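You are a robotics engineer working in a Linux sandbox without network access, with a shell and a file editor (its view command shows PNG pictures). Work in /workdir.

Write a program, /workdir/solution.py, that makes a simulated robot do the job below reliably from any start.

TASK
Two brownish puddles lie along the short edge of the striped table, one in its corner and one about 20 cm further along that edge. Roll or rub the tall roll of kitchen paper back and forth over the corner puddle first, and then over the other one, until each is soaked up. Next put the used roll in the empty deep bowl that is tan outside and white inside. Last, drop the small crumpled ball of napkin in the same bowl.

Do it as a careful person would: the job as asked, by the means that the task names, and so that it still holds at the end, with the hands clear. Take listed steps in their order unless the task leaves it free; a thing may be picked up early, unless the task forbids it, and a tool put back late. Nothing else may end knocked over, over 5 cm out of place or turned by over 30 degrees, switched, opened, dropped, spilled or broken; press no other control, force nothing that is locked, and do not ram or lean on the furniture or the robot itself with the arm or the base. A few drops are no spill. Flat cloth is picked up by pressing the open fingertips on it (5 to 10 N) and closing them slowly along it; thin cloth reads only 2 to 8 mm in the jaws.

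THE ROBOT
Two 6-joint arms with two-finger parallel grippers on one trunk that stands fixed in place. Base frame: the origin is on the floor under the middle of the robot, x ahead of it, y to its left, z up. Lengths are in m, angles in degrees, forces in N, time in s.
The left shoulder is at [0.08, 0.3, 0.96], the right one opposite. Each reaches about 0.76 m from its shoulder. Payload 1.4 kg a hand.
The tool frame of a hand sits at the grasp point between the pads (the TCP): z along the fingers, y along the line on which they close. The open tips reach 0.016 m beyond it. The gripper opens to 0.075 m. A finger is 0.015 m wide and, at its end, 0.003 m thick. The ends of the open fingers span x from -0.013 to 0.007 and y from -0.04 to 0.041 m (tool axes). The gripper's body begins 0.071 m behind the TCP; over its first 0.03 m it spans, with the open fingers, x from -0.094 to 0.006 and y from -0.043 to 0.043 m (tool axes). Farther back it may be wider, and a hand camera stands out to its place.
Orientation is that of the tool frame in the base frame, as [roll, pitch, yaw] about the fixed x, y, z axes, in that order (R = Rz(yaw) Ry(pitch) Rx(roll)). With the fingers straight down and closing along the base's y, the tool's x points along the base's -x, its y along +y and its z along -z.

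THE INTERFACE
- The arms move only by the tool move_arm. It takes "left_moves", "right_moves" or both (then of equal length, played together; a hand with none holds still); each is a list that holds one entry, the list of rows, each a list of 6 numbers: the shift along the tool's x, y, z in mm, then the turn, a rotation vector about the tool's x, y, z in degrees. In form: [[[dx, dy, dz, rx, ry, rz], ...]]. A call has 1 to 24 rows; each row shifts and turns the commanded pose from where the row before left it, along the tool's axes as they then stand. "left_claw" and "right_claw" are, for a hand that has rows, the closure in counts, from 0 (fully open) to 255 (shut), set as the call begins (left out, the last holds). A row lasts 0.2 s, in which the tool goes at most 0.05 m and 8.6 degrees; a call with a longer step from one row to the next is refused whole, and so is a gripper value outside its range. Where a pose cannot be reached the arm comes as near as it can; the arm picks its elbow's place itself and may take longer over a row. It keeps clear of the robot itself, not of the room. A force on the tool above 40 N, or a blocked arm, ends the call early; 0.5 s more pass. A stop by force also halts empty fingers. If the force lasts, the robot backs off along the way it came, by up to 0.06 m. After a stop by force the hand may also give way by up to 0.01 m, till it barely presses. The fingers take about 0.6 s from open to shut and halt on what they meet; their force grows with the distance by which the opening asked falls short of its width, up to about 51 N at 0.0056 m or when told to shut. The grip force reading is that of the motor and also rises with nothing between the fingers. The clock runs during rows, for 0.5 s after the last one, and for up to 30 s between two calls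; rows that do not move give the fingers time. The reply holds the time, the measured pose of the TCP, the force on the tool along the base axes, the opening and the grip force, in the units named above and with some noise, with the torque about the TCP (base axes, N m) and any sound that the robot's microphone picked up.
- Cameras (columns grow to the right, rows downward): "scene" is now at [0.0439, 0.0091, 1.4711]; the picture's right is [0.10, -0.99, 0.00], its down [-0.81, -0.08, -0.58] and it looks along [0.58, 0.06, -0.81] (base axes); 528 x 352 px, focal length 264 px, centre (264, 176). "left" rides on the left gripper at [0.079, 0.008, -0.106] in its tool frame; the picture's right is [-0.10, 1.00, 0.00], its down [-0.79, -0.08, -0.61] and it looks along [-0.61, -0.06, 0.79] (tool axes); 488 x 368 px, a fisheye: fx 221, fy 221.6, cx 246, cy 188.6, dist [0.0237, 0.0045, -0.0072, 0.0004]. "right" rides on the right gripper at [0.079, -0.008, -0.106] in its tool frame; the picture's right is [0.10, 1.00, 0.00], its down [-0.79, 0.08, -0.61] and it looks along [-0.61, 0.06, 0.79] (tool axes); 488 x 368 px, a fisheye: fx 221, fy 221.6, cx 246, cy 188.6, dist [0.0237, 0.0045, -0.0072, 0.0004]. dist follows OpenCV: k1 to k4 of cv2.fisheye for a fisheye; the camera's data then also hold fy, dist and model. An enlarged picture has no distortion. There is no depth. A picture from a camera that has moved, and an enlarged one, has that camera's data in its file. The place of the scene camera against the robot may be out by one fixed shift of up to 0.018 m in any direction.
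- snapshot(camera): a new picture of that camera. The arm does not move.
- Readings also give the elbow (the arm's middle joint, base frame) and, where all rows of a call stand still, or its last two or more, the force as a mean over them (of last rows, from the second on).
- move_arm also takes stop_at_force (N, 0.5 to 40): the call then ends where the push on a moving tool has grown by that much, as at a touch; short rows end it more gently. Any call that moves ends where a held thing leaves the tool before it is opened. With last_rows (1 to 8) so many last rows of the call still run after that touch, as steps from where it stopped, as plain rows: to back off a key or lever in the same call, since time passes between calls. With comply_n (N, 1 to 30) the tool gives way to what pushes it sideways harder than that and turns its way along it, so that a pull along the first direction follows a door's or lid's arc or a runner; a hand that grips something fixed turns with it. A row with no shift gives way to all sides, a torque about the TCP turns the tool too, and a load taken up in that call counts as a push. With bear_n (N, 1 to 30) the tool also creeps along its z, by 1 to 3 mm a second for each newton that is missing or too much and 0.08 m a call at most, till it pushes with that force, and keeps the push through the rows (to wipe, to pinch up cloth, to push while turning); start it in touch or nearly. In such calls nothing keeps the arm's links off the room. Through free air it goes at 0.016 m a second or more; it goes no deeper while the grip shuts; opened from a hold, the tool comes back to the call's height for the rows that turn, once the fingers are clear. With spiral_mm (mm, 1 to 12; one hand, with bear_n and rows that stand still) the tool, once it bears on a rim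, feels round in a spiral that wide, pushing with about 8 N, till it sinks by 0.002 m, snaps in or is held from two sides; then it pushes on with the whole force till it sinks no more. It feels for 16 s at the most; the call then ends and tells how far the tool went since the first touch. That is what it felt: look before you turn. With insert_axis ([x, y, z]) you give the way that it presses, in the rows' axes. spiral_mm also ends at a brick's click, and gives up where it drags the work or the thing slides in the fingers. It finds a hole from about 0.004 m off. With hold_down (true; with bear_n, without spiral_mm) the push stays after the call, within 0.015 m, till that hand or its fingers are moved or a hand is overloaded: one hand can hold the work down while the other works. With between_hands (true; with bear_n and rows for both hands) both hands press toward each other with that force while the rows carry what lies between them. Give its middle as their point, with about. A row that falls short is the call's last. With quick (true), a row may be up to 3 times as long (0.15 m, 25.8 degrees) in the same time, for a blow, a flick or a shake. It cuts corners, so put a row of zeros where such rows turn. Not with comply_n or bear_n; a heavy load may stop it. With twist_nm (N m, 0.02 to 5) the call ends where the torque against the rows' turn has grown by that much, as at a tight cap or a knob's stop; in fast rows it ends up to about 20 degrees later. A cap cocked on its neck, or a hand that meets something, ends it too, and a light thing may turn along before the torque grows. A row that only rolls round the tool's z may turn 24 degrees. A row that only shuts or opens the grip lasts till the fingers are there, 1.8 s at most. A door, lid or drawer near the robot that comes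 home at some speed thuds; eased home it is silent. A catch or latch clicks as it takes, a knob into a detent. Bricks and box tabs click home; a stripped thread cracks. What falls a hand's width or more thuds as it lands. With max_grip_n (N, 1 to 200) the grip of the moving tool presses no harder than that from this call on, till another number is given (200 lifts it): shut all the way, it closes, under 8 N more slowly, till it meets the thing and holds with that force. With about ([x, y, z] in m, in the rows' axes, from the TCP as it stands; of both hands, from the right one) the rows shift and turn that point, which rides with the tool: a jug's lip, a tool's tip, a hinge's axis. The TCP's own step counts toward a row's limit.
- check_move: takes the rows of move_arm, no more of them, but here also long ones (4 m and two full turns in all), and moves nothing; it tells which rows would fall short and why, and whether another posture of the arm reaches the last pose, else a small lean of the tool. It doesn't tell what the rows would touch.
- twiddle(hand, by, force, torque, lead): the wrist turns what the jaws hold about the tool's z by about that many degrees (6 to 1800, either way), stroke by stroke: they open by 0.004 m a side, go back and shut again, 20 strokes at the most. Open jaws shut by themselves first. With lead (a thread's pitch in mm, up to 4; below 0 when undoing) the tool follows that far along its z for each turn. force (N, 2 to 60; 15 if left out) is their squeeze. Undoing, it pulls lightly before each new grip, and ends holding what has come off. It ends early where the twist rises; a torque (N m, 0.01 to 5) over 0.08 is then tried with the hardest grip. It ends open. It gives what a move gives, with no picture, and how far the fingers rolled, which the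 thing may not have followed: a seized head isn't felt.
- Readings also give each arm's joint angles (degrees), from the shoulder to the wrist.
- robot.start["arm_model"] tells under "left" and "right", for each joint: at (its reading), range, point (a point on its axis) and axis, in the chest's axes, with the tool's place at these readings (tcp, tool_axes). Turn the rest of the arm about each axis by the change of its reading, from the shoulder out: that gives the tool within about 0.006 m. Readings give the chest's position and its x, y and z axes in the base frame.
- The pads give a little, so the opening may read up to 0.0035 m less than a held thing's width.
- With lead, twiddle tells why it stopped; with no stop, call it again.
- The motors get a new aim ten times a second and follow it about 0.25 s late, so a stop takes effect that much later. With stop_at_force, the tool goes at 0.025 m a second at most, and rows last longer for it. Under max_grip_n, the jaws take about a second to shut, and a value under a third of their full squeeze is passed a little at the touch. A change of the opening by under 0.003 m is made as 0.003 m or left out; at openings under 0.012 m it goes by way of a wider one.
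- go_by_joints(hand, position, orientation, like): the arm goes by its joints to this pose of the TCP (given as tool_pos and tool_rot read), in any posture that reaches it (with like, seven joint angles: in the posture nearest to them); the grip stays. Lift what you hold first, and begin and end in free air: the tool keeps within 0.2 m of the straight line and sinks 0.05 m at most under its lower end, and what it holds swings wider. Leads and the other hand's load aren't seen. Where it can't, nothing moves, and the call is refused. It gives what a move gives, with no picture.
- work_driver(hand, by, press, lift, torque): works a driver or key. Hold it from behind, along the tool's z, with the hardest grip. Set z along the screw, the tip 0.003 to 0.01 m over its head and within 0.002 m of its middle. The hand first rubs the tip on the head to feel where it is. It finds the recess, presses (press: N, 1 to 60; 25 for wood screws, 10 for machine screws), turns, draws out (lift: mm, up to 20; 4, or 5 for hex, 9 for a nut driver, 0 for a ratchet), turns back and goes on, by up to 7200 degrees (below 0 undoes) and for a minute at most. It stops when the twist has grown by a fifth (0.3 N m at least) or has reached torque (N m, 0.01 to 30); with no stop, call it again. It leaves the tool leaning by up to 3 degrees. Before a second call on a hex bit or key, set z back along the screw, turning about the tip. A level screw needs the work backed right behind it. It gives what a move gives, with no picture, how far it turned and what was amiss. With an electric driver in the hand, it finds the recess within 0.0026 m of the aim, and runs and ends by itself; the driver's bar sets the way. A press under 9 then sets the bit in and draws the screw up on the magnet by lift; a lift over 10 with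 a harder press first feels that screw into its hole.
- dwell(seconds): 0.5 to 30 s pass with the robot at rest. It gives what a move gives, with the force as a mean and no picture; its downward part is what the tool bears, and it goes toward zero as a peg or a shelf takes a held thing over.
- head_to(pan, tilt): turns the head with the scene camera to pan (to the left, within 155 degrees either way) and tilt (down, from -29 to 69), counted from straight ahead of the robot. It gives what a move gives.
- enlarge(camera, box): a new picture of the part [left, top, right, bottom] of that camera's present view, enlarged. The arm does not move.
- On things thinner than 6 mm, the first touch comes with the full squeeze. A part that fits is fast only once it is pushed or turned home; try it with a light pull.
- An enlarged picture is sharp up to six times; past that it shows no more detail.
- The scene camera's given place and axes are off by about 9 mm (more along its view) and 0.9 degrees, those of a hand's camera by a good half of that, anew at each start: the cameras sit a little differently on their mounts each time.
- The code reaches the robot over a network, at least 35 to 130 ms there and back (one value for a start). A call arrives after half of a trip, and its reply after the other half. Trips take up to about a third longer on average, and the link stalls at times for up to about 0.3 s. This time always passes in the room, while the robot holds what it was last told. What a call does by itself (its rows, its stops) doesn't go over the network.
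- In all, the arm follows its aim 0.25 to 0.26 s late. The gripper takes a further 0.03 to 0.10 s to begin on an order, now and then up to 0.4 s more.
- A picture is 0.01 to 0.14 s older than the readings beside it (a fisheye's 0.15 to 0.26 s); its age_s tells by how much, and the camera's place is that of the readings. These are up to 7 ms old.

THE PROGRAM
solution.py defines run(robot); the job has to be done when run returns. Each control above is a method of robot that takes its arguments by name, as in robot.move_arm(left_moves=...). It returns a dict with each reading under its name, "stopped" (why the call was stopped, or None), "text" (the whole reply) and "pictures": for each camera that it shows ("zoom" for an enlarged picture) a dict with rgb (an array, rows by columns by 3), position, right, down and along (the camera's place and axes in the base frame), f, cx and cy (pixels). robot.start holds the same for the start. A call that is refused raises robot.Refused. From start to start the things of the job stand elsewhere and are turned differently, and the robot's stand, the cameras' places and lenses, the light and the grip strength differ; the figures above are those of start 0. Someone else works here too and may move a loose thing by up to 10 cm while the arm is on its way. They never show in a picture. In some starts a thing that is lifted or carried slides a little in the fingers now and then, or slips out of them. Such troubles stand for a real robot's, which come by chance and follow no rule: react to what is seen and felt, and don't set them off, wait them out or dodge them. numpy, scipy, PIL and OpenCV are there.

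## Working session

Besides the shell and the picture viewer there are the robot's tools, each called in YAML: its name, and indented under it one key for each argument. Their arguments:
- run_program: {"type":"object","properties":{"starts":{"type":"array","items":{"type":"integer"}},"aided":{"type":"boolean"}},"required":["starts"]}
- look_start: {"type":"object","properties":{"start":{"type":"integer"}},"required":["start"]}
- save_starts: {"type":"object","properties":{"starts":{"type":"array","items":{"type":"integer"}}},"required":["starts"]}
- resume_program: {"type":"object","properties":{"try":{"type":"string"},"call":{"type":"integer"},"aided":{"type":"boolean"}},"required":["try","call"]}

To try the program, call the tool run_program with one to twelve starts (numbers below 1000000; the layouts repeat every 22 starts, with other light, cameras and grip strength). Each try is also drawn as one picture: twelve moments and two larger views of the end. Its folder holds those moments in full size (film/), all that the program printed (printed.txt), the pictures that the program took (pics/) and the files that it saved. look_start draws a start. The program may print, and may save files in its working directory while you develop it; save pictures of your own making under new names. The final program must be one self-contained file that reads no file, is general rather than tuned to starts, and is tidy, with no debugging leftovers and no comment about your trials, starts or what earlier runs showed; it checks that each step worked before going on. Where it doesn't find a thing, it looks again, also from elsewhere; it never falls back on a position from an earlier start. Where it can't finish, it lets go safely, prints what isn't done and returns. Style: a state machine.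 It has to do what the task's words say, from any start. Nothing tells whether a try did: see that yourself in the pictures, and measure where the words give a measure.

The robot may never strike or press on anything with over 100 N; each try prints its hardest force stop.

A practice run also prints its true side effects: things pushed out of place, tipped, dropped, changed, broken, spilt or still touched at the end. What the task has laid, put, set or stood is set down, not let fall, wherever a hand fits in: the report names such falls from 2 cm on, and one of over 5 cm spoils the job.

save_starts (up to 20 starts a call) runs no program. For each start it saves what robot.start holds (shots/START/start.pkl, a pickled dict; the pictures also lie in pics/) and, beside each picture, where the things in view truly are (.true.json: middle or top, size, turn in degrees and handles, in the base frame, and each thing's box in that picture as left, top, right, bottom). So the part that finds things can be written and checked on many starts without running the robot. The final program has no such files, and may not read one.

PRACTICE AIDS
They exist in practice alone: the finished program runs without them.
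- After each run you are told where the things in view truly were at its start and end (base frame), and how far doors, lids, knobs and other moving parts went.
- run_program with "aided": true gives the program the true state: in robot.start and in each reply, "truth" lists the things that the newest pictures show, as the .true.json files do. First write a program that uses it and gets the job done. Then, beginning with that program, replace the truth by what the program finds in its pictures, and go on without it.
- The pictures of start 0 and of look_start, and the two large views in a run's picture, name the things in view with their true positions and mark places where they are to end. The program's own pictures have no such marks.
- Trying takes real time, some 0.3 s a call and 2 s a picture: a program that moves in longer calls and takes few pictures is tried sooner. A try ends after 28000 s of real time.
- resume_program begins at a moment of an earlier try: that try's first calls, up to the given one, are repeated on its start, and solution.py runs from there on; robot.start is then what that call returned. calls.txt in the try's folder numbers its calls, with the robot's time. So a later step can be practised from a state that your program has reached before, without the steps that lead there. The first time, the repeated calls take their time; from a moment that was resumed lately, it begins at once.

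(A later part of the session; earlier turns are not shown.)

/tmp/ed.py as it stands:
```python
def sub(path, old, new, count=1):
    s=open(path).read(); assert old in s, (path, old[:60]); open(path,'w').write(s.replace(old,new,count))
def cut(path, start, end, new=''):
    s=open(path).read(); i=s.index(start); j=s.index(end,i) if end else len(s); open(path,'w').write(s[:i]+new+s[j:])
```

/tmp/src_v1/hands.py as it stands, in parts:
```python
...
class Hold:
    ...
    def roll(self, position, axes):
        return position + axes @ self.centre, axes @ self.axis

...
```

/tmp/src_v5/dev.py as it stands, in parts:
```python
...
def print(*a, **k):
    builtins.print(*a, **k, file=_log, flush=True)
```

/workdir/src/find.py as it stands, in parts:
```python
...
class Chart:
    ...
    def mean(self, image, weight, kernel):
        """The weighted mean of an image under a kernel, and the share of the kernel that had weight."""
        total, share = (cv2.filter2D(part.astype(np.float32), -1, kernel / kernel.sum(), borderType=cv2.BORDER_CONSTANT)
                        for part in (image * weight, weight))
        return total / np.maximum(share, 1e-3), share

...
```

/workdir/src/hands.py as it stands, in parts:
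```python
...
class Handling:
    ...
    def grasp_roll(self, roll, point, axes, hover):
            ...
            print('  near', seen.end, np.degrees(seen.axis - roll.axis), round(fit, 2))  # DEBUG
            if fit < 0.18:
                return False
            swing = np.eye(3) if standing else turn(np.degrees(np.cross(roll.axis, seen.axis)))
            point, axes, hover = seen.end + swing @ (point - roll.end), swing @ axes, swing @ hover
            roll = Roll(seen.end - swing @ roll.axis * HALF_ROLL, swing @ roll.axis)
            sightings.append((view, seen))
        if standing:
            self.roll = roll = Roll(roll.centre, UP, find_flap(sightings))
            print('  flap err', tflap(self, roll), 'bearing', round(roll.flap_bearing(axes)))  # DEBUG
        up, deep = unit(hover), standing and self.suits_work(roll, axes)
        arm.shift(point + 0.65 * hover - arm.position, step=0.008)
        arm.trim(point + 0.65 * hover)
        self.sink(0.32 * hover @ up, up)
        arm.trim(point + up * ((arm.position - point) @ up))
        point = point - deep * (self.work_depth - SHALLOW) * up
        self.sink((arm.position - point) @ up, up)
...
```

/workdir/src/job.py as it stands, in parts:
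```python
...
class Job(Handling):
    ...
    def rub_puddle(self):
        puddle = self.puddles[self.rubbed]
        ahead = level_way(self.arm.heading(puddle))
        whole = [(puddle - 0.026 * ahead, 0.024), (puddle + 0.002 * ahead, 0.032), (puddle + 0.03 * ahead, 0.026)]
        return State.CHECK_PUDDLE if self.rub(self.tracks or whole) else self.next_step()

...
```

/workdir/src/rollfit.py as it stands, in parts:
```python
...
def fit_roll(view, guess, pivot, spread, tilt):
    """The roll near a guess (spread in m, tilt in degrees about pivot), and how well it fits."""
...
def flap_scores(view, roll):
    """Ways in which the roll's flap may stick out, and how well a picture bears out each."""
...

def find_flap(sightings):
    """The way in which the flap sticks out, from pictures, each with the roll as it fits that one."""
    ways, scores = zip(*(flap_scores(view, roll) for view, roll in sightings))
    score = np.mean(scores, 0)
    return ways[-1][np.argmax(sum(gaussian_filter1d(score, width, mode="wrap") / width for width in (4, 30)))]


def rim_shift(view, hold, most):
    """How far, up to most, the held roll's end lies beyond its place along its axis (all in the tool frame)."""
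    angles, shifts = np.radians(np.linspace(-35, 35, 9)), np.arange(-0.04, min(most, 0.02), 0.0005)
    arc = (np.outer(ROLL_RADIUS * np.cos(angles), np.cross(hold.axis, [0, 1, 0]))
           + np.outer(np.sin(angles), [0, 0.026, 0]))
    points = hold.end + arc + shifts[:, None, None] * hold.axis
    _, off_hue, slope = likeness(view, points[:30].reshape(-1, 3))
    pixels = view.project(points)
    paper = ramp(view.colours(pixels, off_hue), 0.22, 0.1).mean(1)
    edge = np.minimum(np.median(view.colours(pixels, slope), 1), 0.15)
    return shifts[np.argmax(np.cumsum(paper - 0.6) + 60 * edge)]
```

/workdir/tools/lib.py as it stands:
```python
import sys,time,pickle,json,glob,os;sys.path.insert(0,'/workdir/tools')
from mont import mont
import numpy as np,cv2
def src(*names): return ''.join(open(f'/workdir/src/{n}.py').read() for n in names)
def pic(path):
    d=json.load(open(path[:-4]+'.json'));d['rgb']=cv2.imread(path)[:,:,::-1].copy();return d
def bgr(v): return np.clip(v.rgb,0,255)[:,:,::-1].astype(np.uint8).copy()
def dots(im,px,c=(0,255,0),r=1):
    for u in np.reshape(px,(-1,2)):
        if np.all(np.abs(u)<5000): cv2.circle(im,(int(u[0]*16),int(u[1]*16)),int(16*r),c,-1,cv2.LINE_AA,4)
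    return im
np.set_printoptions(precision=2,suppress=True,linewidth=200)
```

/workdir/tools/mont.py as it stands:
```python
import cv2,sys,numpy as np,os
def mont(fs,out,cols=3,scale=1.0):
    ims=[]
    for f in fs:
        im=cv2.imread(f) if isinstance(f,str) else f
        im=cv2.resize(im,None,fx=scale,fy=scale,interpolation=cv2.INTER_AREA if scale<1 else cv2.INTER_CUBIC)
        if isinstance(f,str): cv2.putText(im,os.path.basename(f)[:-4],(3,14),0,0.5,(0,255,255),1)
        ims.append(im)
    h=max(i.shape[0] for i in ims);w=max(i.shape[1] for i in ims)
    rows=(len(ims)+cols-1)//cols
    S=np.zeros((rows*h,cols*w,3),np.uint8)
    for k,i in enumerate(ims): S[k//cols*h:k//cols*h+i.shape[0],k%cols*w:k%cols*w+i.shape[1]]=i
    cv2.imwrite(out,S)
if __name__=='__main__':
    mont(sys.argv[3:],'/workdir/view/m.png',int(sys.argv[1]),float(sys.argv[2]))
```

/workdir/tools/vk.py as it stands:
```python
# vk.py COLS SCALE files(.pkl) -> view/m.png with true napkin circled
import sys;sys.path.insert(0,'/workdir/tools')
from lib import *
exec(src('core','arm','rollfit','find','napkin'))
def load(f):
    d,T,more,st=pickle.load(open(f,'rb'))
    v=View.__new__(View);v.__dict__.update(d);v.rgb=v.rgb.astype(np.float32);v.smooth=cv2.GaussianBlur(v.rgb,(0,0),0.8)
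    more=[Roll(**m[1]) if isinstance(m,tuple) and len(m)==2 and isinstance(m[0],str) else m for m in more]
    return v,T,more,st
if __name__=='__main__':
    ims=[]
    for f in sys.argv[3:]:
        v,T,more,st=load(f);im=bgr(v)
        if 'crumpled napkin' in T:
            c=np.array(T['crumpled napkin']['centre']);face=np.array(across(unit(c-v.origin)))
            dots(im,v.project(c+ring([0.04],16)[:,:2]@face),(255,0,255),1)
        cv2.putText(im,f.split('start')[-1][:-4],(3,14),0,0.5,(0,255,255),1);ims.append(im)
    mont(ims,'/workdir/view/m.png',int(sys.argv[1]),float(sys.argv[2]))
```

run_program:
  starts: [205,207,208,209,210,56,87,46,54,73,67,172]
  aided: true

```text
start 205: the program ran to its end; ended at 429 s after 378 calls; force stops 0; side effects: none; picture: runs/039_start205/film.png
truly, at the start (base frame, m): kitchen roll middle [0.635, 0.199, 0.949], turned -46.0 degrees; enamel bowl middle [0.49, -0.18, 0.915], turned -90.0 degrees; crumpled napkin middle [0.623, -0.13, 0.87], turned -84.0 degrees; striped cloth middle [0.578, -0.44, 0.946], its own corners [[0.347, -0.287, 0.933], [0.383, -0.62, 0.925], [0.793, -0.589, 0.928], [0.764, -0.273, 0.908]], 92% lying open; dough crate middle [0.575, -0.445, 0.896], turned -86.0 degrees
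truly, at the end (base frame, m): kitchen roll middle [0.494, -0.17, 0.953], turned 105.0 degrees; enamel bowl middle [0.49, -0.18, 0.915], turned -90.0 degrees; crumpled napkin middle [0.522, -0.215, 0.872], turned 9.0 degrees; striped cloth middle [0.578, -0.44, 0.946], its own corners [[0.347, -0.287, 0.933], [0.383, -0.62, 0.925], [0.793, -0.589, 0.928], [0.764, -0.273, 0.908]], 92% lying open; dough crate middle [0.575, -0.445, 0.896], turned -86.0 degrees
truly, parts that move: red storage box latch turns from 0 (shut) to 80 (open) degrees: -0 at the start, -0 to -0 on the way, -0 at the end; red storage box lid turns from 0 (shut) to 110 (open) degrees: -0 at the start, -0 to -0 on the way, -0 at the end

start 207: the program ran to its end; ended at 263 s after 228 calls; force stops 0; side effects: none; picture: runs/039_start207/film.png
truly, at the start (base frame, m): kitchen roll middle [0.78, 0.105, 0.949], turned -36.0 degrees; enamel bowl middle [0.59, -0.18, 0.915], turned -90.0 degrees; crumpled napkin middle [0.698, -0.006, 0.87], turned -132.0 degrees; dough crate middle [0.675, -0.445, 0.896], turned -86.0 degrees; dough crate lid middle [0.675, -0.445, 0.945], turned -86.0 degrees; striped cloth middle [0.678, -0.44, 0.946], its own corners [[0.447, -0.287, 0.933], [0.483, -0.62, 0.925], [0.893, -0.589, 0.928], [0.864, -0.273, 0.908]], 92% lying open
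truly, at the end (base frame, m): kitchen roll middle [0.589, -0.17, 0.953], turned -19.0 degrees; enamel bowl middle [0.59, -0.18, 0.915], turned -90.0 degrees; dough crate middle [0.675, -0.445, 0.896], turned -86.0 degrees; dough crate lid middle [0.675, -0.445, 0.945], turned -86.0 degrees; striped cloth middle [0.678, -0.44, 0.946], its own corners [[0.447, -0.287, 0.933], [0.483, -0.62, 0.925], [0.893, -0.589, 0.928], [0.864, -0.273, 0.908]], 92% lying open
truly, parts that move: red storage box latch turns from 0 (shut) to 80 (open) degrees: -0 at the start, -0 to -0 on the way, -0 at the end; red storage box lid turns from 0 (shut) to 110 (open) degrees: -0 at the start, -0 to -0 on the way, -0 at the end

start 208: the program ran to its end; ended at 357 s after 308 calls; force stops 0; side effects: none; picture: runs/039_start208/film.png
truly, at the start (base frame, m): kitchen roll middle [0.793, 0.126, 0.949], turned -104.0 degrees; enamel bowl middle [0.59, -0.13, 0.915], turned -90.0 degrees; crumpled napkin middle [0.758, -0.059, 0.87], turned 177.0 degrees; dough crate middle [0.675, -0.395, 0.896], turned -86.0 degrees; dough crate lid middle [0.675, -0.395, 0.945], turned -86.0 degrees; striped cloth middle [0.678, -0.39, 0.946], its own corners [[0.447, -0.237, 0.933], [0.483, -0.57, 0.925], [0.893, -0.539, 0.928], [0.864, -0.223, 0.908]], 92% lying open
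truly, at the end (base frame, m): kitchen roll middle [0.584, -0.131, 0.953], turned 23.0 degrees; enamel bowl middle [0.59, -0.13, 0.915], turned -90.0 degrees; crumpled napkin middle [0.631, -0.101, 0.875], turned -84.0 degrees; dough crate middle [0.675, -0.395, 0.896], turned -86.0 degrees; dough crate lid middle [0.675, -0.395, 0.945], turned -86.0 degrees; striped cloth middle [0.678, -0.39, 0.946], its own corners [[0.447, -0.237, 0.933], [0.483, -0.57, 0.925], [0.893, -0.539, 0.928], [0.864, -0.223, 0.908]], 92% lying open
truly, parts that move: red storage box latch turns from 0 (shut) to 80 (open) degrees: -0 at the start, -0 to -0 on the way, -0 at the end; red storage box lid turns from 0 (shut) to 110 (open) degrees: -0 at the start, -0 to -0 on the way, -0 at the end

start 209: the program ran to its end; ended at 338 s after 309 calls; force stops 0; side effects: none; picture: runs/039_start209/film.png
truly, at the start (base frame, m): kitchen roll middle [0.795, 0.103, 0.949], turned 114.0 degrees; enamel bowl middle [0.59, -0.23, 0.915], turned -90.0 degrees; crumpled napkin middle [0.76, -0.161, 0.87], turned -115.0 degrees; dough crate middle [0.675, -0.495, 0.896], turned -86.0 degrees; dough crate lid middle [0.675, -0.495, 0.945], turned -86.0 degrees; striped cloth middle [0.678, -0.49, 0.946], its own corners [[0.447, -0.337, 0.933], [0.483, -0.67, 0.925], [0.893, -0.639, 0.928], [0.864, -0.323, 0.908]], 92% lying open
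truly, at the end (base frame, m): kitchen roll middle [0.557, -0.198, 0.956], turned 26.0 degrees; enamel bowl middle [0.59, -0.23, 0.915], turned -90.0 degrees; crumpled napkin middle [0.543, -0.254, 0.874], turned -68.0 degrees; dough crate middle [0.675, -0.495, 0.896], turned -86.0 degrees; dough crate lid middle [0.675, -0.495, 0.945], turned -86.0 degrees; striped cloth middle [0.678, -0.49, 0.946], its own corners [[0.447, -0.337, 0.933], [0.483, -0.67, 0.925], [0.893, -0.639, 0.928], [0.864, -0.323, 0.908]], 92% lying open
truly, parts that move: red storage box latch turns from 0 (shut) to 80 (open) degrees: -0 at the start, -0 to -0 on the way, -0 at the end; red storage box lid turns from 0 (shut) to 110 (open) degrees: -0 at the start, -0 to -0 on the way, -0 at the end

start 210: the program ran to its end; ended at 520 s after 465 calls; force stops 0; side effects: none; picture: runs/039_start210/film.png
truly, at the start (base frame, m): kitchen roll middle [0.727, 0.164, 0.949], turned -162.0 degrees; enamel bowl middle [0.59, -0.23, 0.915], turned -90.0 degrees; crumpled napkin middle [0.752, -0.033, 0.87], turned 48.0 degrees; dough crate middle [0.675, -0.495, 0.896], turned -86.0 degrees; dough crate lid middle [0.675, -0.495, 0.945], turned -86.0 degrees; striped cloth middle [0.678, -0.49, 0.946], its own corners [[0.447, -0.337, 0.933], [0.483, -0.67, 0.925], [0.893, -0.639, 0.928], [0.864, -0.323, 0.908]], 92% lying open
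truly, at the end (base frame, m): kitchen roll middle [0.583, -0.23, 0.953], turned 25.0 degrees; enamel bowl middle [0.59, -0.23, 0.915], turned -90.0 degrees; crumpled napkin middle [0.612, -0.183, 0.874], turned -32.0 degrees; dough crate middle [0.675, -0.495, 0.896], turned -86.0 degrees; dough crate lid middle [0.675, -0.495, 0.945], turned -86.0 degrees; striped cloth middle [0.678, -0.49, 0.946], its own corners [[0.447, -0.337, 0.933], [0.483, -0.67, 0.925], [0.893, -0.639, 0.928], [0.864, -0.323, 0.908]], 92% lying open
truly, parts that move: red storage box latch turns from 0 (shut) to 80 (open) degrees: -0 at the start, -0 to -0 on the way, -0 at the end; red storage box lid turns from 0 (shut) to 110 (open) degrees: -0 at the start, -0 to -0 on the way, -0 at the end

start 56: the program ran to its end; ended at 378 s after 326 calls; force stops 0; side effects: none; picture: runs/039_start56/film.png
truly, at the start (base frame, m): kitchen roll middle [0.727, 0.164, 0.949], turned -162.0 degrees; enamel bowl middle [0.59, -0.23, 0.915], turned -90.0 degrees; crumpled napkin middle [0.752, -0.033, 0.87], turned 48.0 degrees; dough crate middle [0.675, -0.495, 0.896], turned -86.0 degrees; dough crate lid middle [0.675, -0.495, 0.945], turned -86.0 degrees; striped cloth middle [0.678, -0.49, 0.946], its own corners [[0.447, -0.337, 0.933], [0.483, -0.67, 0.925], [0.893, -0.639, 0.928], [0.864, -0.323, 0.908]], 92% lying open
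truly, at the end (base frame, m): kitchen roll middle [0.579, -0.214, 0.953], turned -16.0 degrees; enamel bowl middle [0.59, -0.23, 0.915], turned -90.0 degrees; crumpled napkin middle [0.575, -0.273, 0.875], turned 95.0 degrees; dough crate middle [0.675, -0.495, 0.896], turned -86.0 degrees; dough crate lid middle [0.675, -0.495, 0.945], turned -86.0 degrees; striped cloth middle [0.678, -0.49, 0.946], its own corners [[0.447, -0.337, 0.933], [0.483, -0.67, 0.925], [0.893, -0.639, 0.928], [0.864, -0.323, 0.908]], 92% lying open
truly, parts that move: red storage box latch turns from 0 (shut) to 80 (open) degrees: -0 at the start, -0 to -0 on the way, -0 at the end; red storage box lid turns from 0 (shut) to 110 (open) degrees: -0 at the start, -0 to -0 on the way, -0 at the end

start 87: the program ran to its end; ended at 357 s after 323 calls; force stops 0; side effects: none; picture: runs/039_start87/film.png
truly, at the start (base frame, m): kitchen roll middle [0.728, -0.027, 0.949], turned -171.0 degrees; enamel bowl middle [0.59, -0.18, 0.915], turned -90.0 degrees; crumpled napkin middle [0.637, -0.01, 0.87], turned 86.0 degrees; dough crate middle [0.675, -0.445, 0.896], turned -86.0 degrees; dough crate lid middle [0.675, -0.445, 0.945], turned -86.0 degrees; striped cloth middle [0.678, -0.44, 0.946], its own corners [[0.447, -0.287, 0.933], [0.483, -0.62, 0.925], [0.893, -0.589, 0.928], [0.864, -0.273, 0.908]], 92% lying open
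truly, at the end (base frame, m): kitchen roll middle [0.581, -0.178, 0.953], turned 25.0 degrees; enamel bowl middle [0.59, -0.18, 0.915], turned -90.0 degrees; crumpled napkin middle [0.637, -0.171, 0.874], turned 23.0 degrees; dough crate middle [0.675, -0.445, 0.896], turned -86.0 degrees; dough crate lid middle [0.675, -0.445, 0.945], turned -86.0 degrees; striped cloth middle [0.678, -0.44, 0.946], its own corners [[0.447, -0.287, 0.933], [0.483, -0.62, 0.925], [0.893, -0.589, 0.928], [0.864, -0.273, 0.908]], 92% lying open
truly, parts that move: red storage box latch turns from 0 (shut) to 80 (open) degrees: -0 at the start, -0 to -0 on the way, -0 at the end

start 46: the program ran to its end; ended at 305 s after 254 calls; force stops 0; side effects: none; picture: runs/039_start46/film.png
truly, at the start (base frame, m): kitchen roll middle [0.733, 0.137, 0.949], turned 65.0 degrees; enamel bowl middle [0.54, -0.18, 0.915], turned -90.0 degrees; crumpled napkin middle [0.639, 0.122, 0.87], turned -43.0 degrees; dough crate middle [0.625, -0.445, 0.896], turned -86.0 degrees; dough crate lid middle [0.625, -0.445, 0.945], turned -86.0 degrees; striped cloth middle [0.628, -0.44, 0.946], its own corners [[0.397, -0.287, 0.933], [0.433, -0.62, 0.925], [0.843, -0.589, 0.928], [0.814, -0.273, 0.908]], 92% lying open
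truly, at the end (base frame, m): kitchen roll middle [0.547, -0.18, 0.953], turned 69.0 degrees; enamel bowl middle [0.54, -0.18, 0.915], turned -90.0 degrees; crumpled napkin middle [0.519, -0.229, 0.875], turned -11.0 degrees; dough crate middle [0.625, -0.445, 0.896], turned -86.0 degrees; dough crate lid middle [0.625, -0.445, 0.945], turned -86.0 degrees; striped cloth middle [0.628, -0.44, 0.946], its own corners [[0.397, -0.287, 0.933], [0.433, -0.62, 0.925], [0.843, -0.589, 0.928], [0.814, -0.273, 0.908]], 92% lying open
truly, parts that move: red storage box latch turns from 0 (shut) to 80 (open) degrees: -0 at the start, -0 to -0 on the way, -0 at the end; red storage box lid turns from 0 (shut) to 110 (open) degrees: -0 at the start, -0 to -0 on the way, -0 at the end

start 54: the program ran to its end; ended at 429 s after 367 calls; force stops 0; side effects: none; picture: runs/039_start54/film.png
truly, at the start (base frame, m): kitchen roll middle [0.793, 0.126, 0.949], turned -104.0 degrees; enamel bowl middle [0.59, -0.13, 0.915], turned -90.0 degrees; crumpled napkin middle [0.758, -0.059, 0.87], turned 177.0 degrees; dough crate middle [0.675, -0.395, 0.896], turned -86.0 degrees; dough crate lid middle [0.675, -0.395, 0.945], turned -86.0 degrees; striped cloth middle [0.678, -0.39, 0.946], its own corners [[0.447, -0.237, 0.933], [0.483, -0.57, 0.925], [0.893, -0.539, 0.928], [0.864, -0.223, 0.908]], 92% lying open
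truly, at the end (base frame, m): kitchen roll middle [0.58, -0.124, 0.953], turned 31.0 degrees; enamel bowl middle [0.59, -0.13, 0.915], turned -90.0 degrees; crumpled napkin middle [0.633, -0.11, 0.873], turned -165.0 degrees; dough crate middle [0.675, -0.395, 0.896], turned -86.0 degrees; dough crate lid middle [0.675, -0.395, 0.945], turned -86.0 degrees; striped cloth middle [0.678, -0.39, 0.946], its own corners [[0.447, -0.237, 0.933], [0.483, -0.57, 0.925], [0.893, -0.539, 0.928], [0.864, -0.223, 0.908]], 92% lying open
truly, parts that move: red storage box latch turns from 0 (shut) to 80 (open) degrees: -0 at the start, -0 to -0 on the way, -0 at the end; red storage box lid turns from 0 (shut) to 110 (open) degrees: -0 at the start, -0 to -0 on the way, -0 at the end

start 73: the program ran to its end; ended at 293 s after 229 calls; force stops 0; side effects: none; picture: runs/039_start73/film.png
truly, at the start (base frame, m): kitchen roll middle [0.635, 0.199, 0.949], turned -46.0 degrees; enamel bowl middle [0.49, -0.18, 0.915], turned -90.0 degrees; crumpled napkin middle [0.623, -0.13, 0.87], turned -84.0 degrees; striped cloth middle [0.578, -0.44, 0.946], its own corners [[0.347, -0.287, 0.933], [0.383, -0.62, 0.925], [0.793, -0.589, 0.928], [0.764, -0.273, 0.908]], 92% lying open; dough crate middle [0.575, -0.445, 0.896], turned -86.0 degrees
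truly, at the end (base frame, m): kitchen roll middle [0.48, -0.178, 0.953], turned -31.0 degrees; enamel bowl middle [0.49, -0.18, 0.915], turned -90.0 degrees; crumpled napkin middle [0.53, -0.207, 0.875], turned 143.0 degrees; striped cloth middle [0.578, -0.44, 0.946], its own corners [[0.347, -0.287, 0.933], [0.383, -0.62, 0.925], [0.793, -0.589, 0.928], [0.764, -0.273, 0.908]], 92% lying open; dough crate middle [0.575, -0.445, 0.896], turned -86.0 degrees
truly, parts that move: red storage box latch turns from 0 (shut) to 80 (open) degrees: -0 at the start, -0 to -0 on the way, -0 at the end; red storage box lid turns from 0 (shut) to 110 (open) degrees: -0 at the start, -0 to -0 on the way, -0 at the end

start 67: the program ran to its end; ended at 309 s after 255 calls; force stops 0; side effects: none; picture: runs/039_start67/film.png
truly, at the start (base frame, m): kitchen roll middle [0.709, 0.099, 0.949], turned -30.0 degrees; enamel bowl middle [0.54, -0.13, 0.915], turned -90.0 degrees; crumpled napkin middle [0.691, -0.03, 0.87], turned -158.0 degrees; dough crate middle [0.625, -0.395, 0.896], turned -86.0 degrees; dough crate lid middle [0.625, -0.395, 0.945], turned -86.0 degrees; striped cloth middle [0.628, -0.39, 0.946], its own corners [[0.397, -0.237, 0.933], [0.433, -0.57, 0.925], [0.843, -0.539, 0.928], [0.814, -0.223, 0.908]], 92% lying open
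truly, at the end (base frame, m): kitchen roll middle [0.532, -0.114, 0.953], turned 12.0 degrees; enamel bowl middle [0.54, -0.13, 0.915], turned -90.0 degrees; dough crate middle [0.625, -0.395, 0.896], turned -86.0 degrees; dough crate lid middle [0.625, -0.395, 0.945], turned -86.0 degrees; striped cloth middle [0.628, -0.39, 0.946], its own corners [[0.397, -0.237, 0.933], [0.433, -0.57, 0.925], [0.843, -0.539, 0.928], [0.814, -0.223, 0.908]], 92% lying open
truly, parts that move: red storage box latch turns from 0 (shut) to 80 (open) degrees: -0 at the start, -0 to -0 on the way, -0 at the end; red storage box lid turns from 0 (shut) to 110 (open) degrees: -0 at the start, -0 to -0 on the way, -0 at the end

start 172: the program ran to its end; ended at 410 s after 360 calls; force stops 0; side effects: none; picture: runs/039_start172/film.png
truly, at the start (base frame, m): kitchen roll middle [0.707, -0.007, 0.949], turned 112.0 degrees; enamel bowl middle [0.54, -0.23, 0.915], turned -90.0 degrees; crumpled napkin middle [0.685, -0.12, 0.87], turned -133.0 degrees; dough crate middle [0.625, -0.495, 0.896], turned -86.0 degrees; dough crate lid middle [0.625, -0.495, 0.945], turned -86.0 degrees; striped cloth middle [0.628, -0.49, 0.946], its own corners [[0.397, -0.337, 0.933], [0.433, -0.67, 0.925], [0.843, -0.639, 0.928], [0.814, -0.323, 0.908]], 92% lying open
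truly, at the end (base frame, m): kitchen roll middle [0.523, -0.231, 0.953], turned 38.0 degrees; enamel bowl middle [0.54, -0.23, 0.915], turned -90.0 degrees; crumpled napkin middle [0.566, -0.187, 0.871], turned 144.0 degrees; dough crate middle [0.625, -0.495, 0.896], turned -86.0 degrees; dough crate lid middle [0.625, -0.495, 0.945], turned -86.0 degrees; striped cloth middle [0.628, -0.49, 0.946], its own corners [[0.397, -0.337, 0.933], [0.433, -0.67, 0.925], [0.843, -0.639, 0.928], [0.814, -0.323, 0.908]], 92% lying open
truly, parts that move: red storage box latch turns from 0 (shut) to 80 (open) degrees: -0 at the start, -0 to -0 on the way, -0 at the end; red storage box lid turns from 0 (shut) to 110 (open) degrees: -0 at the start, -0 to -0 on the way, -0 at the end
```

```bash
cd /workdir && cat tools/st.sh; tools/st.sh 039; for d in runs/039_*; do echo "$d: $(grep '  wet' $d/log.txt | sed 's/array//g; s/  wet//' | tr -d '\n' | cut -c1-230)"; done; grep -h -A1 touched runs/039_start{209,54,73}/log.txt | sed 's/     rub//g' | cut -c1-220
```

```text
#!/bin/bash
# one line of states per try
for d in /workdir/runs/$1*; do echo "${d##*_start}: $(grep -E '^[A-Z]|^Not|^The' $d/log.txt | grep -vE '^(START|CALIBRATE|CHECK_PUDDLE)' | sed -E 's/^TROUBLE (again )?([A-Za-z]+).*/!\2/; s/^SURVEY.*/s/; s/^TAKE_ROLL.*/T/; s/^REGRIP.*/G/; s/^RUB.*/rub/; s/^RAKE.*/K/; s/^STOW.*/STOW/; s/^TAKE_NAP.*/N/; s/^DROP.*/D/; s/^LAY.*/LAY/' | tr '\n' ' ')"; done
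172: s s T G s T rub rub rub G s T rub K K K G s T K STOW s N D 
205: s s T G s T rub rub rub G s T rub K K K STOW G s T STOW s N D 
207: s s T G s T rub rub K K STOW s N D 
208: s s T G s T G s T rub rub K K K K STOW s N D 
209: s s T G s T rub rub K K K K K STOW s N D 
210: s s T G s T G s T G s T G s T G s T G s T rub rub K K K STOW s N D 
46: s s T G s T rub rub rub K G s T K STOW s N D 
54: s s T G s T G s T rub rub K K K G s T K K STOW s N D 
56: s s T G s T G s T G s T rub rub rub K K K STOW s N D 
67: s s T G s T rub rub K K K STOW s N D 
73: s s T rub rub rub K K K STOW s N D 
87: s s T G s T G s T rub rub K G s T K K STOW s N D 
runs/039_start172:  0 0.96 [] 52 1.0 [([31., 43.])] 0 1.0 []
runs/039_start205:  0 0.75 [] 0 1.0 [] 20 1.0 [([33., 42.])] 0 1.0 []
runs/039_start207:  0 1.0 [] 0 1.0 []
runs/039_start208:  0 0.95 [] 0 1.0 []
runs/039_start209:  0 0.89 [] 0 1.0 [] 0 1.0 []
runs/039_start210:  0 0.94 [] 0 1.0 []
runs/039_start46:  0 0.9 [] 70 1.0 [([ 52., -16.]), ([ 33., -43.])] 0 1.0 []
runs/039_start54:  0 0.95 [] 0 1.0 []
runs/039_start56:  0 0.89 [] 0 1.0 [] 84 1.0 [([ 32., -42.]), ([ 52., -17.])] 0 1.0 []
runs/039_start67:  78 0.82 [([  6., -24.])] 0 1.0 [] 0 1.0 []
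runs/039_start73:  0 0.75 [] 0 1.0 [] 84 1.0 [([-47.,  19.]), ([ 32., -44.]), ([ 52., -17.])] 0 1.0 []
runs/039_start87:  0 0.99 [] 0 1.0 []
  touched -0.0046 -0.012 true z 0.949
 0 -0.1 0 0 4.7; 0 0.5 1 1 1.5; 0 0.1 1 1 3.0; 1 0.2 0 1 0.2; 1 0.4 1 1 -0.8; 1 0.1 1 1 1.0; 1 0.1 0 1 0.4; 1 0.5 1 1 0.0; 2 0.3 1 2 2.8;
--
  touched 0.0 0.004 true z 0.95
 0 0.0 1 2 1.6; 0 -0.1 1 2 -1.8; 0 -0.1 1 2 -2.5; 0 0.9 2 2 -4.8; 1 1.2 2 2 -3.1; 2 0.3 1 2 -0.9; 2 0.2 1 1 -3.3; 3 0.7 1 2 -1.4; 3 0.5 1 2 0.9;
--
  touched -0.0026 -0.008 true z 0.949
 0 0.1 0 0 2.6; 0 0.1 0 0 2.5; 0 0.7 1 2 -0.2; 1 0.3 1 1 -0.8; 1 0.5 1 1 -1.8;     ~ 178 n roll IN HAND [68.  1. 30.] -> [69. -0. 25.] tilt 2 gap 0.0497
--
  touched 0.0002 0.0 true z 0.949
 0 0.1 0 0 2.6; 0 1.0 0 1 1.4; 1 0.4 0 1 0.1; 1 0.4 0 1 -3.6; 2 1.0 0 1 -1.0; 3 0.8 0 1 -0.2; 4 0.9 1 1 -0.9; 5 1.1 0 1 -1.3; 6 0.4 1 2 2.9;
--
  touched -0.0041 -0.008 true z 0.949
 0 0.0 0 1 3.9;     ~ 62 n roll IN HAND [65. -0. 30.] -> [66.  2. 25.] tilt 1 gap 0.0532
--
  touched 0.002 0.0 true z 0.952
 0 0.0 3 5 1.1; 0 -0.3 2 4 1.6; 0 -0.2 2 5 0.7; 0 -0.4 2 4 -0.6; 0 0.0 2 4 0.5; 0 -0.1 2 4 0.4; 0 -0.5 2 4 -1.8; 0 0.1 2 4 -0.9; 0 -0.0 2 4 -0.3;
--
  touched 0.0016 -0.004 true z 0.951
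 0 0.0 2 5 2.0; 0 -0.0 2 4 2.2; 0 -0.5 2 4 2.0; 0 -0.3 2 4 -1.0; 0 0.3 2 3 2.4; 0 0.1 2 4 -2.7; 0 -0.8 2 4 -1.3; 0 -0.4 2 3 2.0; 0 -0.3 2 4 0.1;
```

```bash
cd /workdir && grep -E "TAKE_ROLL|REGRIP|flap|turn|check hold|see hold|sunk|true n roll|plan|~" runs/039_start210/log.txt | head -80 | cut -c1-150; grep -E "TAKE_ROLL|REGRIP|flap|turn|check hold|see hold|sunk|~" runs/039_start56/log.txt | head -30 | cut -c1-150
```

```text
TAKE_ROLL 19
  plan [0. 0. 1.] [ 0.97   0.018 -0.242] pitch 14 spare 0.02
  flap err (2, 162) bearing 152
  sunk False [4.8 0.3 0.4]
     true n roll [0.727, 0.164, 0.949] tilt 0 in hand [89.  -1.8 10.7]
REGRIP 46
  see hold 2.4 0.24
  check hold 0 pitch 14 depth 18 False err [ 4. -4. -2.]
  turn -50 151
TAKE_ROLL 64
  plan [0. 0. 1.] [ 0.858  0.207 -0.469] pitch 28 spare 0.019
  flap err (0, 102) bearing 65
  sunk False [ 2.6  1.2 -2.8]
     true n roll [0.608, 0.068, 0.949] tilt 0 in hand [79.3 -5.1 34.7]
REGRIP 90
  see hold 0.8 0.16
  check hold 1 pitch 29 depth 21 False err [ 0. -5. -1.]
  turn -30 65
TAKE_ROLL 109
  plan [0. 0. 1.] [ 0.871 -0.142 -0.469] pitch 28 spare 0.048
  flap err (-51, 33) bearing -30
  sunk False [ 4.9 -0.6 -2.9]
     true n roll [0.614, 0.079, 0.949] tilt 0 in hand [80.3 -2.3 30.8]
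REGRIP 135
  see hold -0.1 0.14
  check hold -1 pitch 28 depth 20 False err [ 3. -0. -3.]
  turn 30 -30
TAKE_ROLL 155
  plan [0. 0. 1.] [ 0.727 -0.501 -0.469] pitch 28 spare 0.046
  flap err (-1, 51) bearing 61
  sunk False [ 3.9 -3.6  0.3]
     true n roll [0.611, 0.065, 0.949] tilt 0 in hand [82.1  0.8 33.2]
REGRIP 183
  see hold 4.9 0.15
  check hold -1 pitch 28 depth 17 False err [ 2.  1. -3.]
  turn -30 62
TAKE_ROLL 200
  plan [0. 0. 1.] [ 0.869 -0.157 -0.469] pitch 28 spare 0.049
  flap err (136, 33) bearing 157
  sunk False [ 6.  -0.4  0.8]
     true n roll [0.61, 0.07, 0.949] tilt 0 in hand [85.5 -4.3 29.4]
REGRIP 226
  see hold 0.2 0.18
  check hold 0 pitch 28 depth 17 False err [ 4. -2. -2.]
  turn -30 156
TAKE_ROLL 245
  plan [0. 0. 1.] [ 0.857  0.214 -0.469] pitch 28 spare 0.017
  flap err (1, -10) bearing -45
  sunk False [ 4.9 -1.  -0.5]
     true n roll [0.611, 0.072, 0.949] tilt 0 in hand [83.8 -0.7 29.9]
REGRIP 274
  see hold 1.4 0.18
  check hold 2 pitch 28 depth 21 False err [ 5. -6. -1.]
  turn 30 -45
TAKE_ROLL 295
  plan [0. 0. 1.] [ 0.461 -0.753 -0.469] pitch 28 spare 0.024
  flap err (0, -6) bearing 29
  sunk True [ 2.6 -4.5  1.4]
     true n roll [0.602, 0.07, 0.949] tilt 0 in hand [69.4 -1.3 27.4]
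  check hold -1 pitch 28 depth 28 True err [ 5. -1. -4.]
  check hold 1 pitch 28 depth 29 True err [ 6. -2. -2.]
  see hold 2.8 0.15
  check hold -1 pitch 28 depth 28 True err [ 5. -2. -4.]
  check hold 1 pitch 28 depth 29 True err [ 7. -4.  2.]
     ~ 403 n roll IN HAND [72. -0. 26.] -> [75.  2. 23.] tilt 33 gap 0.0497
     ~ 408 napkin moved [752. -33. 870.] -> [717. -18. 872.] tilt 11 gap 0.0497
     ~ 412 napkin moved [717. -18. 872.] -> [691.  -7. 872.] tilt 7 gap 0.0497
     ~ 417 n roll IN HAND [75.  2. 23.] -> [71. -1. 24.] tilt 2 gap 0.0497
  see hold 2.9 0.17
  check hold 0 pitch 28 depth 29 True err [ 5. -3. -4.]
  check hold 0 pitch 28 depth 29 True err [ 6. -4.  0.]
     ~ 431 napkin moved [691.  -7. 872.] -> [655.   7. 872.] tilt 10 gap 0.0497
     ~ 436 napkin moved [655.   7. 872.] -> [628.  19. 870.] tilt 0 gap 0.0497
  see hold 2.8 0.14
  check hold 1 pitch 28 depth 29 True err [ 5. -2. -3.]
  check hold 0 pitch 28 depth 29 True err [ 6. -4.  2.]
     ~ 454 n roll IN HAND [71. -1. 24.] -> [76.  1. 24.] tilt 13 gap 0.0497
     ~ 491 napkin moved [628.  19. 870.] -> [613.  25. 870.] tilt 2 gap 0.0307
TAKE_ROLL 19
  flap err (4, 162) bearing 154
  sunk False [ 1.9 -0.8 -2.4]
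REGRIP 43
  see hold 1.1 0.34
  check hold 0 pitch 17 depth 20 False err [ 3. -0. -2.]
  turn -45 154
TAKE_ROLL 62
  flap err (1, 107) bearing 72
  sunk False [0.3 1.1 0.7]
REGRIP 87
  see hold 0.3 0.21
  check hold -1 pitch 29 depth 16 False err [ 2. -2.  0.]
  turn -25 72
TAKE_ROLL 104
  flap err (136, 43) bearing 155
  sunk False [6.5 1.2 4.5]
REGRIP 132
  see hold 0.1 0.18
  check hold 0 pitch 27 depth 14 False err [ 2.  1. -0.]
  turn -30 154
TAKE_ROLL 151
  flap err (68, -12) bearing 20
  sunk True [ 5.2 -0.6 -0.4]
  check hold 4 pitch 27 depth 37 True err [ 9. -3.  4.]
  check hold -1 pitch 27 depth 36 True err [ 8. -8.  4.]
  check hold 2 pitch 27 depth 38 True err [ 7. -9.  6.]
     ~ 271 n roll IN HAND [74.  4. 21.] -> [72.  1. 18.] tilt 1 gap 0.0514
  see hold 2.2 0.13
  check hold -1 pitch 27 depth 36 True err [ 6. -8.  1.]
```

```bash
cd /workdir && nproc && cat > tools/t34.py <<'EOF'
import sys;sys.path.insert(0,'/workdir/tools')
from vk import *
from multiprocessing import Pool
def one(d):
    fs=sorted(glob.glob(d+'/v*.pkl')); out=[]; scene=None; near=[]
    for f in fs:
        tag=f[:-4].split('_')[-1]
        if tag=='roll': scene=f; near=[]
        if tag=='near' and scene:
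            near.append(f)
            if len(near)==2:
                S=[]
                for g in [scene]+near:
                    v,T,more,st=load(g)
                    if more[0].axis[2]!=1: break
                    r,fit=fit_roll(v,*more)
                    ways,sc=flap_scores(v,r); S.append(sc)
                else:
                    t=T['kitchen roll']; ang=np.degrees(np.arctan2(ways[:,1],ways[:,0]))
                    out.append(dict(name=f.split('runs/')[1],S=np.array(S),ang=ang,true=t['yaw']-47,head=np.degrees(np.arctan2(r.centre[1]-.3,r.centre[0]-.06))))
    return out
if __name__=='__main__':
    ds=[d for p in ('025','026','028','031','039') for d in sorted(glob.glob(f'/workdir/runs/{p}_start*'))]
    with Pool(4) as p: R=p.map(one,ds)
    pickle.dump(R,open('/tmp/flaps.pkl','wb')); print(sum(map(len,R)))
EOF
OMP_NUM_THREADS=1 OPENBLAS_NUM_THREADS=1 timeout 550 python3 tools/t34.py
```

```text
2
151
```

```bash
cd /workdir && cat > tools/t35.py <<'EOF'
import sys;sys.path.insert(0,'/workdir/tools')
from lib import *
from scipy.ndimage import gaussian_filter1d
R=pickle.load(open('/tmp/flaps.pkl','rb'))
wrap=lambda d:(d+180)%360-180
def sm(s): return sum(gaussian_filter1d(s,w,mode='wrap')/w for w in (4,30))/(1/4+1/30)
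rows=[]
for run in R:
    for g in run:
        s=sm(g['S'].mean(0)); k=np.argmax(s); kt=np.argmin(abs(wrap(g['ang']-g['true'])))
        far=abs(wrap(g['ang']-g['ang'][k]))>40
        rows.append((wrap(g['true']-g['head']),wrap(g['ang'][k]-g['true']),s[k],s[k]-s[kt],s[k]-s[far].max(),g['name']))
rows.sort()
for r in rows:
    if abs(r[1])>15 or 25<r[0]<50: print('%5.0f err %5.0f peak %.2f over true %.2f margin %.2f %s'%r)
good=np.array([r[:5] for r in rows if abs(r[1])<=15]); print(len(good),len(rows)); print('good peak q',np.quantile(good[:,2],[.05,.25,.5,.75]),'margin',np.quantile(good[:,4],[.05,.1,.25,.5,.75]))
EOF
python3 tools/t35.py
```

```text
 -178 err    75 peak 0.09 over true 0.02 margin 0.00 031_start169/v011_near.pkl
  -83 err    31 peak 0.12 over true 0.01 margin 0.08 025_start29/v011_near.pkl
  -83 err    31 peak 0.12 over true 0.01 margin 0.10 026_start29/v012_near.pkl
  -83 err    32 peak 0.11 over true 0.00 margin 0.04 026_start51/v012_near.pkl
  -83 err    30 peak 0.12 over true 0.01 margin 0.04 039_start73/v010_near.pkl
  -83 err    30 peak 0.12 over true 0.01 margin 0.06 028_start73/v010_near.pkl
  -11 err    68 peak -0.00 over true 0.01 margin 0.00 039_start56/v035_near.pkl
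    6 err   -24 peak 0.01 over true 0.01 margin 0.02 028_start83/v011_near.pkl
    6 err   -24 peak 0.01 over true 0.01 margin 0.02 031_start83/v011_near.pkl
    6 err   -24 peak 0.01 over true 0.01 margin 0.02 026_start61/v013_near.pkl
   17 err   143 peak -0.00 over true 0.00 margin 0.00 025_start33/v020_near.pkl
   18 err   -19 peak -0.00 over true 0.00 margin 0.01 025_start38/v020_near.pkl
   18 err   -16 peak -0.00 over true 0.00 margin 0.01 039_start205/v017_near.pkl
   21 err   -21 peak -0.00 over true 0.00 margin 0.01 026_start48/v035_near.pkl
   21 err   -16 peak -0.00 over true 0.00 margin 0.01 025_start29/v105_near.pkl
   22 err   -24 peak -0.00 over true 0.00 margin 0.00 039_start209/v019_near.pkl
   22 err   -22 peak -0.00 over true 0.00 margin 0.00 026_start55/v021_near.pkl
   23 err   -23 peak -0.00 over true 0.00 margin 0.01 031_start170/v019_near.pkl
   24 err   -30 peak 0.01 over true 0.02 margin 0.02 039_start46/v019_near.pkl
   26 err   -14 peak -0.00 over true 0.00 margin 0.06 031_start159/v019_near.pkl
   26 err   -29 peak -0.00 over true 0.00 margin 0.00 025_start27/v020_near.pkl
   27 err   -13 peak -0.00 over true 0.00 margin 0.05 031_start159/v036_near.pkl
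   29 err   -20 peak -0.00 over true 0.00 margin 0.04 039_start54/v053_near.pkl
   30 err   -25 peak -0.00 over true 0.00 margin 0.02 031_start155/v048_near.pkl
   30 err   -26 peak -0.00 over true 0.00 margin 0.01 031_start167/v041_near.pkl
   30 err   -21 peak -0.00 over true 0.00 margin 0.02 025_start35/v043_near.pkl
   31 err   -31 peak -0.00 over true 0.00 margin 0.01 028_start87/v055_near.pkl
   32 err   -18 peak -0.00 over true 0.00 margin 0.04 026_start46/v013_near.pkl
   32 err   -37 peak -0.00 over true 0.00 margin 0.00 028_start68/v011_near.pkl
   32 err   -17 peak -0.00 over true 0.00 margin 0.04 039_start46/v011_near.pkl
   33 err   -32 peak -0.00 over true 0.00 margin 0.01 026_start43/v045_near.pkl
   33 err   136 peak -0.00 over true 0.00 margin 0.00 039_start210/v043_near.pkl
   34 err   -51 peak 0.01 over true 0.01 margin 0.01 039_start210/v027_near.pkl
   35 err    24 peak -0.00 over true 0.00 margin 0.00 025_start29/v047_near.pkl
   35 err   -33 peak -0.00 over true 0.00 margin 0.01 039_start205/v032_near.pkl
   36 err    -1 peak 0.07 over true 0.00 margin 0.06 039_start205/v064_near.pkl
   37 err   -35 peak -0.00 over true 0.00 margin 0.01 039_start172/v034_near.pkl
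   38 err   -22 peak -0.00 over true 0.00 margin 0.01 026_start61/v021_near.pkl
   38 err   -56 peak 0.01 over true 0.01 margin 0.01 039_start172/v059_near.pkl
   38 err   -19 peak -0.00 over true 0.00 margin 0.00 026_start56/v029_near.pkl
   39 err   -17 peak -0.00 over true 0.00 margin 0.00 028_start78/v027_near.pkl
   39 err   -25 peak -0.00 over true 0.00 margin 0.01 031_start83/v019_near.pkl
   39 err   -42 peak -0.00 over true 0.01 margin 0.01 028_start83/v019_near.pkl
   40 err   -19 peak -0.00 over true 0.00 margin 0.02 028_start65/v027_near.pkl
   40 err   -11 peak -0.00 over true 0.00 margin 0.02 039_start87/v027_near.pkl
   41 err   -18 peak -0.00 over true 0.00 margin 0.03 028_start87/v027_near.pkl
   41 err   -30 peak -0.00 over true 0.00 margin 0.04 026_start48/v051_near.pkl
   42 err   -50 peak 0.01 over true 0.01 margin 0.01 025_start29/v087_near.pkl
   44 err   136 peak 0.00 over true 0.00 margin 0.00 039_start56/v027_near.pkl
   47 err     1 peak 0.09 over true 0.00 margin 0.05 039_start46/v038_near.pkl
  104 err   -25 peak 0.01 over true 0.02 margin 0.01 026_start52/v013_near.pkl
  107 err  -116 peak 0.02 over true 0.01 margin 0.01 026_start43/v021_near.pkl
104 151
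good peak q [-0.   -0.    0.1   0.16] margin [0.01 0.01 0.03 0.06 0.12]
```

```bash
cd /workdir && cat > tools/t36.py <<'EOF'
import sys;sys.path.insert(0,'/workdir/tools')
from lib import *
from scipy.ndimage import gaussian_filter1d
R=pickle.load(open('/tmp/flaps.pkl','rb'))
wrap=lambda d:(d+180)%360-180
def sm(s): return sum(gaussian_filter1d(s,w,mode='wrap')/w for w in (4,30))/(1/4+1/30)
for first in (False,True):
  for bonus in (0,0.015,0.03,0.05,0.08):
    rng=np.random.default_rng(0); E=[];E1=[]
    for run in R:
        prior=None
        for i,g in enumerate(run):
            if prior is not None: p=g['true']+prior+rng.normal()*8
            else: p=g['ang'][np.argmax(sm(g['S'][0]))] if first else None
            s=sm(g['S'].mean(0))+(0 if p is None else bonus*np.exp(5*(np.cos(np.radians(g['ang']-p))-1)))
            prior=wrap(g['ang'][np.argmax(s)]-g['true']); (E if i else E1).append(abs(prior))
    E=np.array(E);E1=np.array(E1);print(first,bonus,'later',len(E),(E>20).sum(),(E>40).sum(),'first',len(E1),(E1>20).sum(),(E1>40).sum())
EOF
python3 tools/t36.py
```

```text
False 0 later 92 27 9 first 59 11 1
False 0.015 later 92 9 3 first 59 11 1
False 0.03 later 92 6 0 first 59 11 1
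False 0.05 later 92 6 0 first 59 11 1
False 0.08 later 92 6 0 first 59 11 1
True 0 later 92 27 9 first 59 11 1
True 0.015 later 92 9 3 first 59 9 1
True 0.03 later 92 6 0 first 59 9 1
True 0.05 later 92 6 0 first 59 9 1
True 0.08 later 92 5 0 first 59 9 2
```

```bash
cd /workdir && python3 - <<'EOF'
import sys; sys.path.insert(0, '/tmp')
from ed import sub, cut
core, arm, rollfit, find, napkin, hands, job = (f'/workdir/src/{n}.py' for n in 'core arm rollfit find napkin hands job'.split())
cut(rollfit, 'def find_flap(sightings):', 'def rim_shift', '''def find_flap(sightings, expected=(0, 0, 0)):
    """The way in which the flap sticks out, from pictures, each with the roll as it fits that one.

    The expected way decides where the roll hides its flap."""
    ways, scores = zip(*(flap_scores(view, roll) for view, roll in sightings))
    score = sum(gaussian_filter1d(np.mean(scores, 0), width, mode="wrap") / width for width in (4, 30))
    return ways[-1][np.argmax(score + 0.011 * np.exp(5 * (ways[-1] @ expected - 1)))]


''')
sub(hands, 'find_flap(sightings))', 'find_flap(sightings, self.roll.flap))')
sub(job, '[(puddle - 0.026 * ahead, 0.024), (puddle + 0.002 * ahead, 0.032), (puddle + 0.03 * ahead, 0.026)]',
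    '[(puddle - 0.026 * ahead, 0.024), (puddle + 0.006 * ahead, 0.034), (puddle + 0.038 * ahead, 0.028)]')
EOF
grep -H "n roll moved\|l bowl moved" runs/02[5-8]_*/log.txt runs/031_*/log.txt runs/039_*/log.txt | grep -v "tilt [1-9][0-9]" | cut -c1-150 | head -30; echo; grep -H "napkin moved" runs/02[5-8]_*/log.txt runs/031_*/log.txt runs/039_*/log.txt | grep "gap 0.07" | cut -c1-150 | grep -v "870.\] -> \[.* 870" | head -5; grep -H "napkin moved" runs/02[5-8]_*/log.txt runs/031_*/log.txt runs/039_*/log.txt | grep "gap 0.07" | grep "870.\] -> \[.* 870" | cut -c1-150 | head -20;  grep -H TROUBLE runs/02[5-8]_*/log.txt runs/031_*/log.txt runs/039_*/log.txt | cut -c1-170
```

```text
runs/025_start40/log.txt:     ~ 226 n roll moved [ 522. -225.  957.] -> [ 532. -237.  953.] tilt 0 gap 0.075
runs/026_start43/log.txt:     ~ 363 n roll moved [ 570. -162.  957.] -> [ 585. -169.  953.] tilt 0 gap 0.075
runs/028_start73/log.txt:     ~ 226 n roll moved [ 492. -167.  955.] -> [ 497. -156.  954.] tilt 1 gap 0.075
runs/031_start120/log.txt:     ~ 297 n roll moved [ 581. -128.  956.] -> [ 574. -117.  953.] tilt 0 gap 0.075

runs/028_start87/log.txt:     ~ 350 napkin moved [ 599. -131.  873.] -> [ 611. -138.  872.] tilt 85 gap 0.075
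runs/026_start61/log.txt:TROUBLE Blocked('stopped in row 3 (left hand): the arm was blocked; the commanded pose is now the measured one') [ 0.677 -0.11   1.025] time_s: 1
runs/031_start83/log.txt:TROUBLE Blocked('stopped in row 3 (left hand): the arm was blocked; the commanded pose is now the measured one') [ 0.68  -0.117  1.036] time_s: 1
runs/031_start83/log.txt:TROUBLE Blocked('stopped in row 3 (left hand): the held thing left the tool; the commanded pose is now the measured one') [ 0.625 -0.055  0.871] 
```

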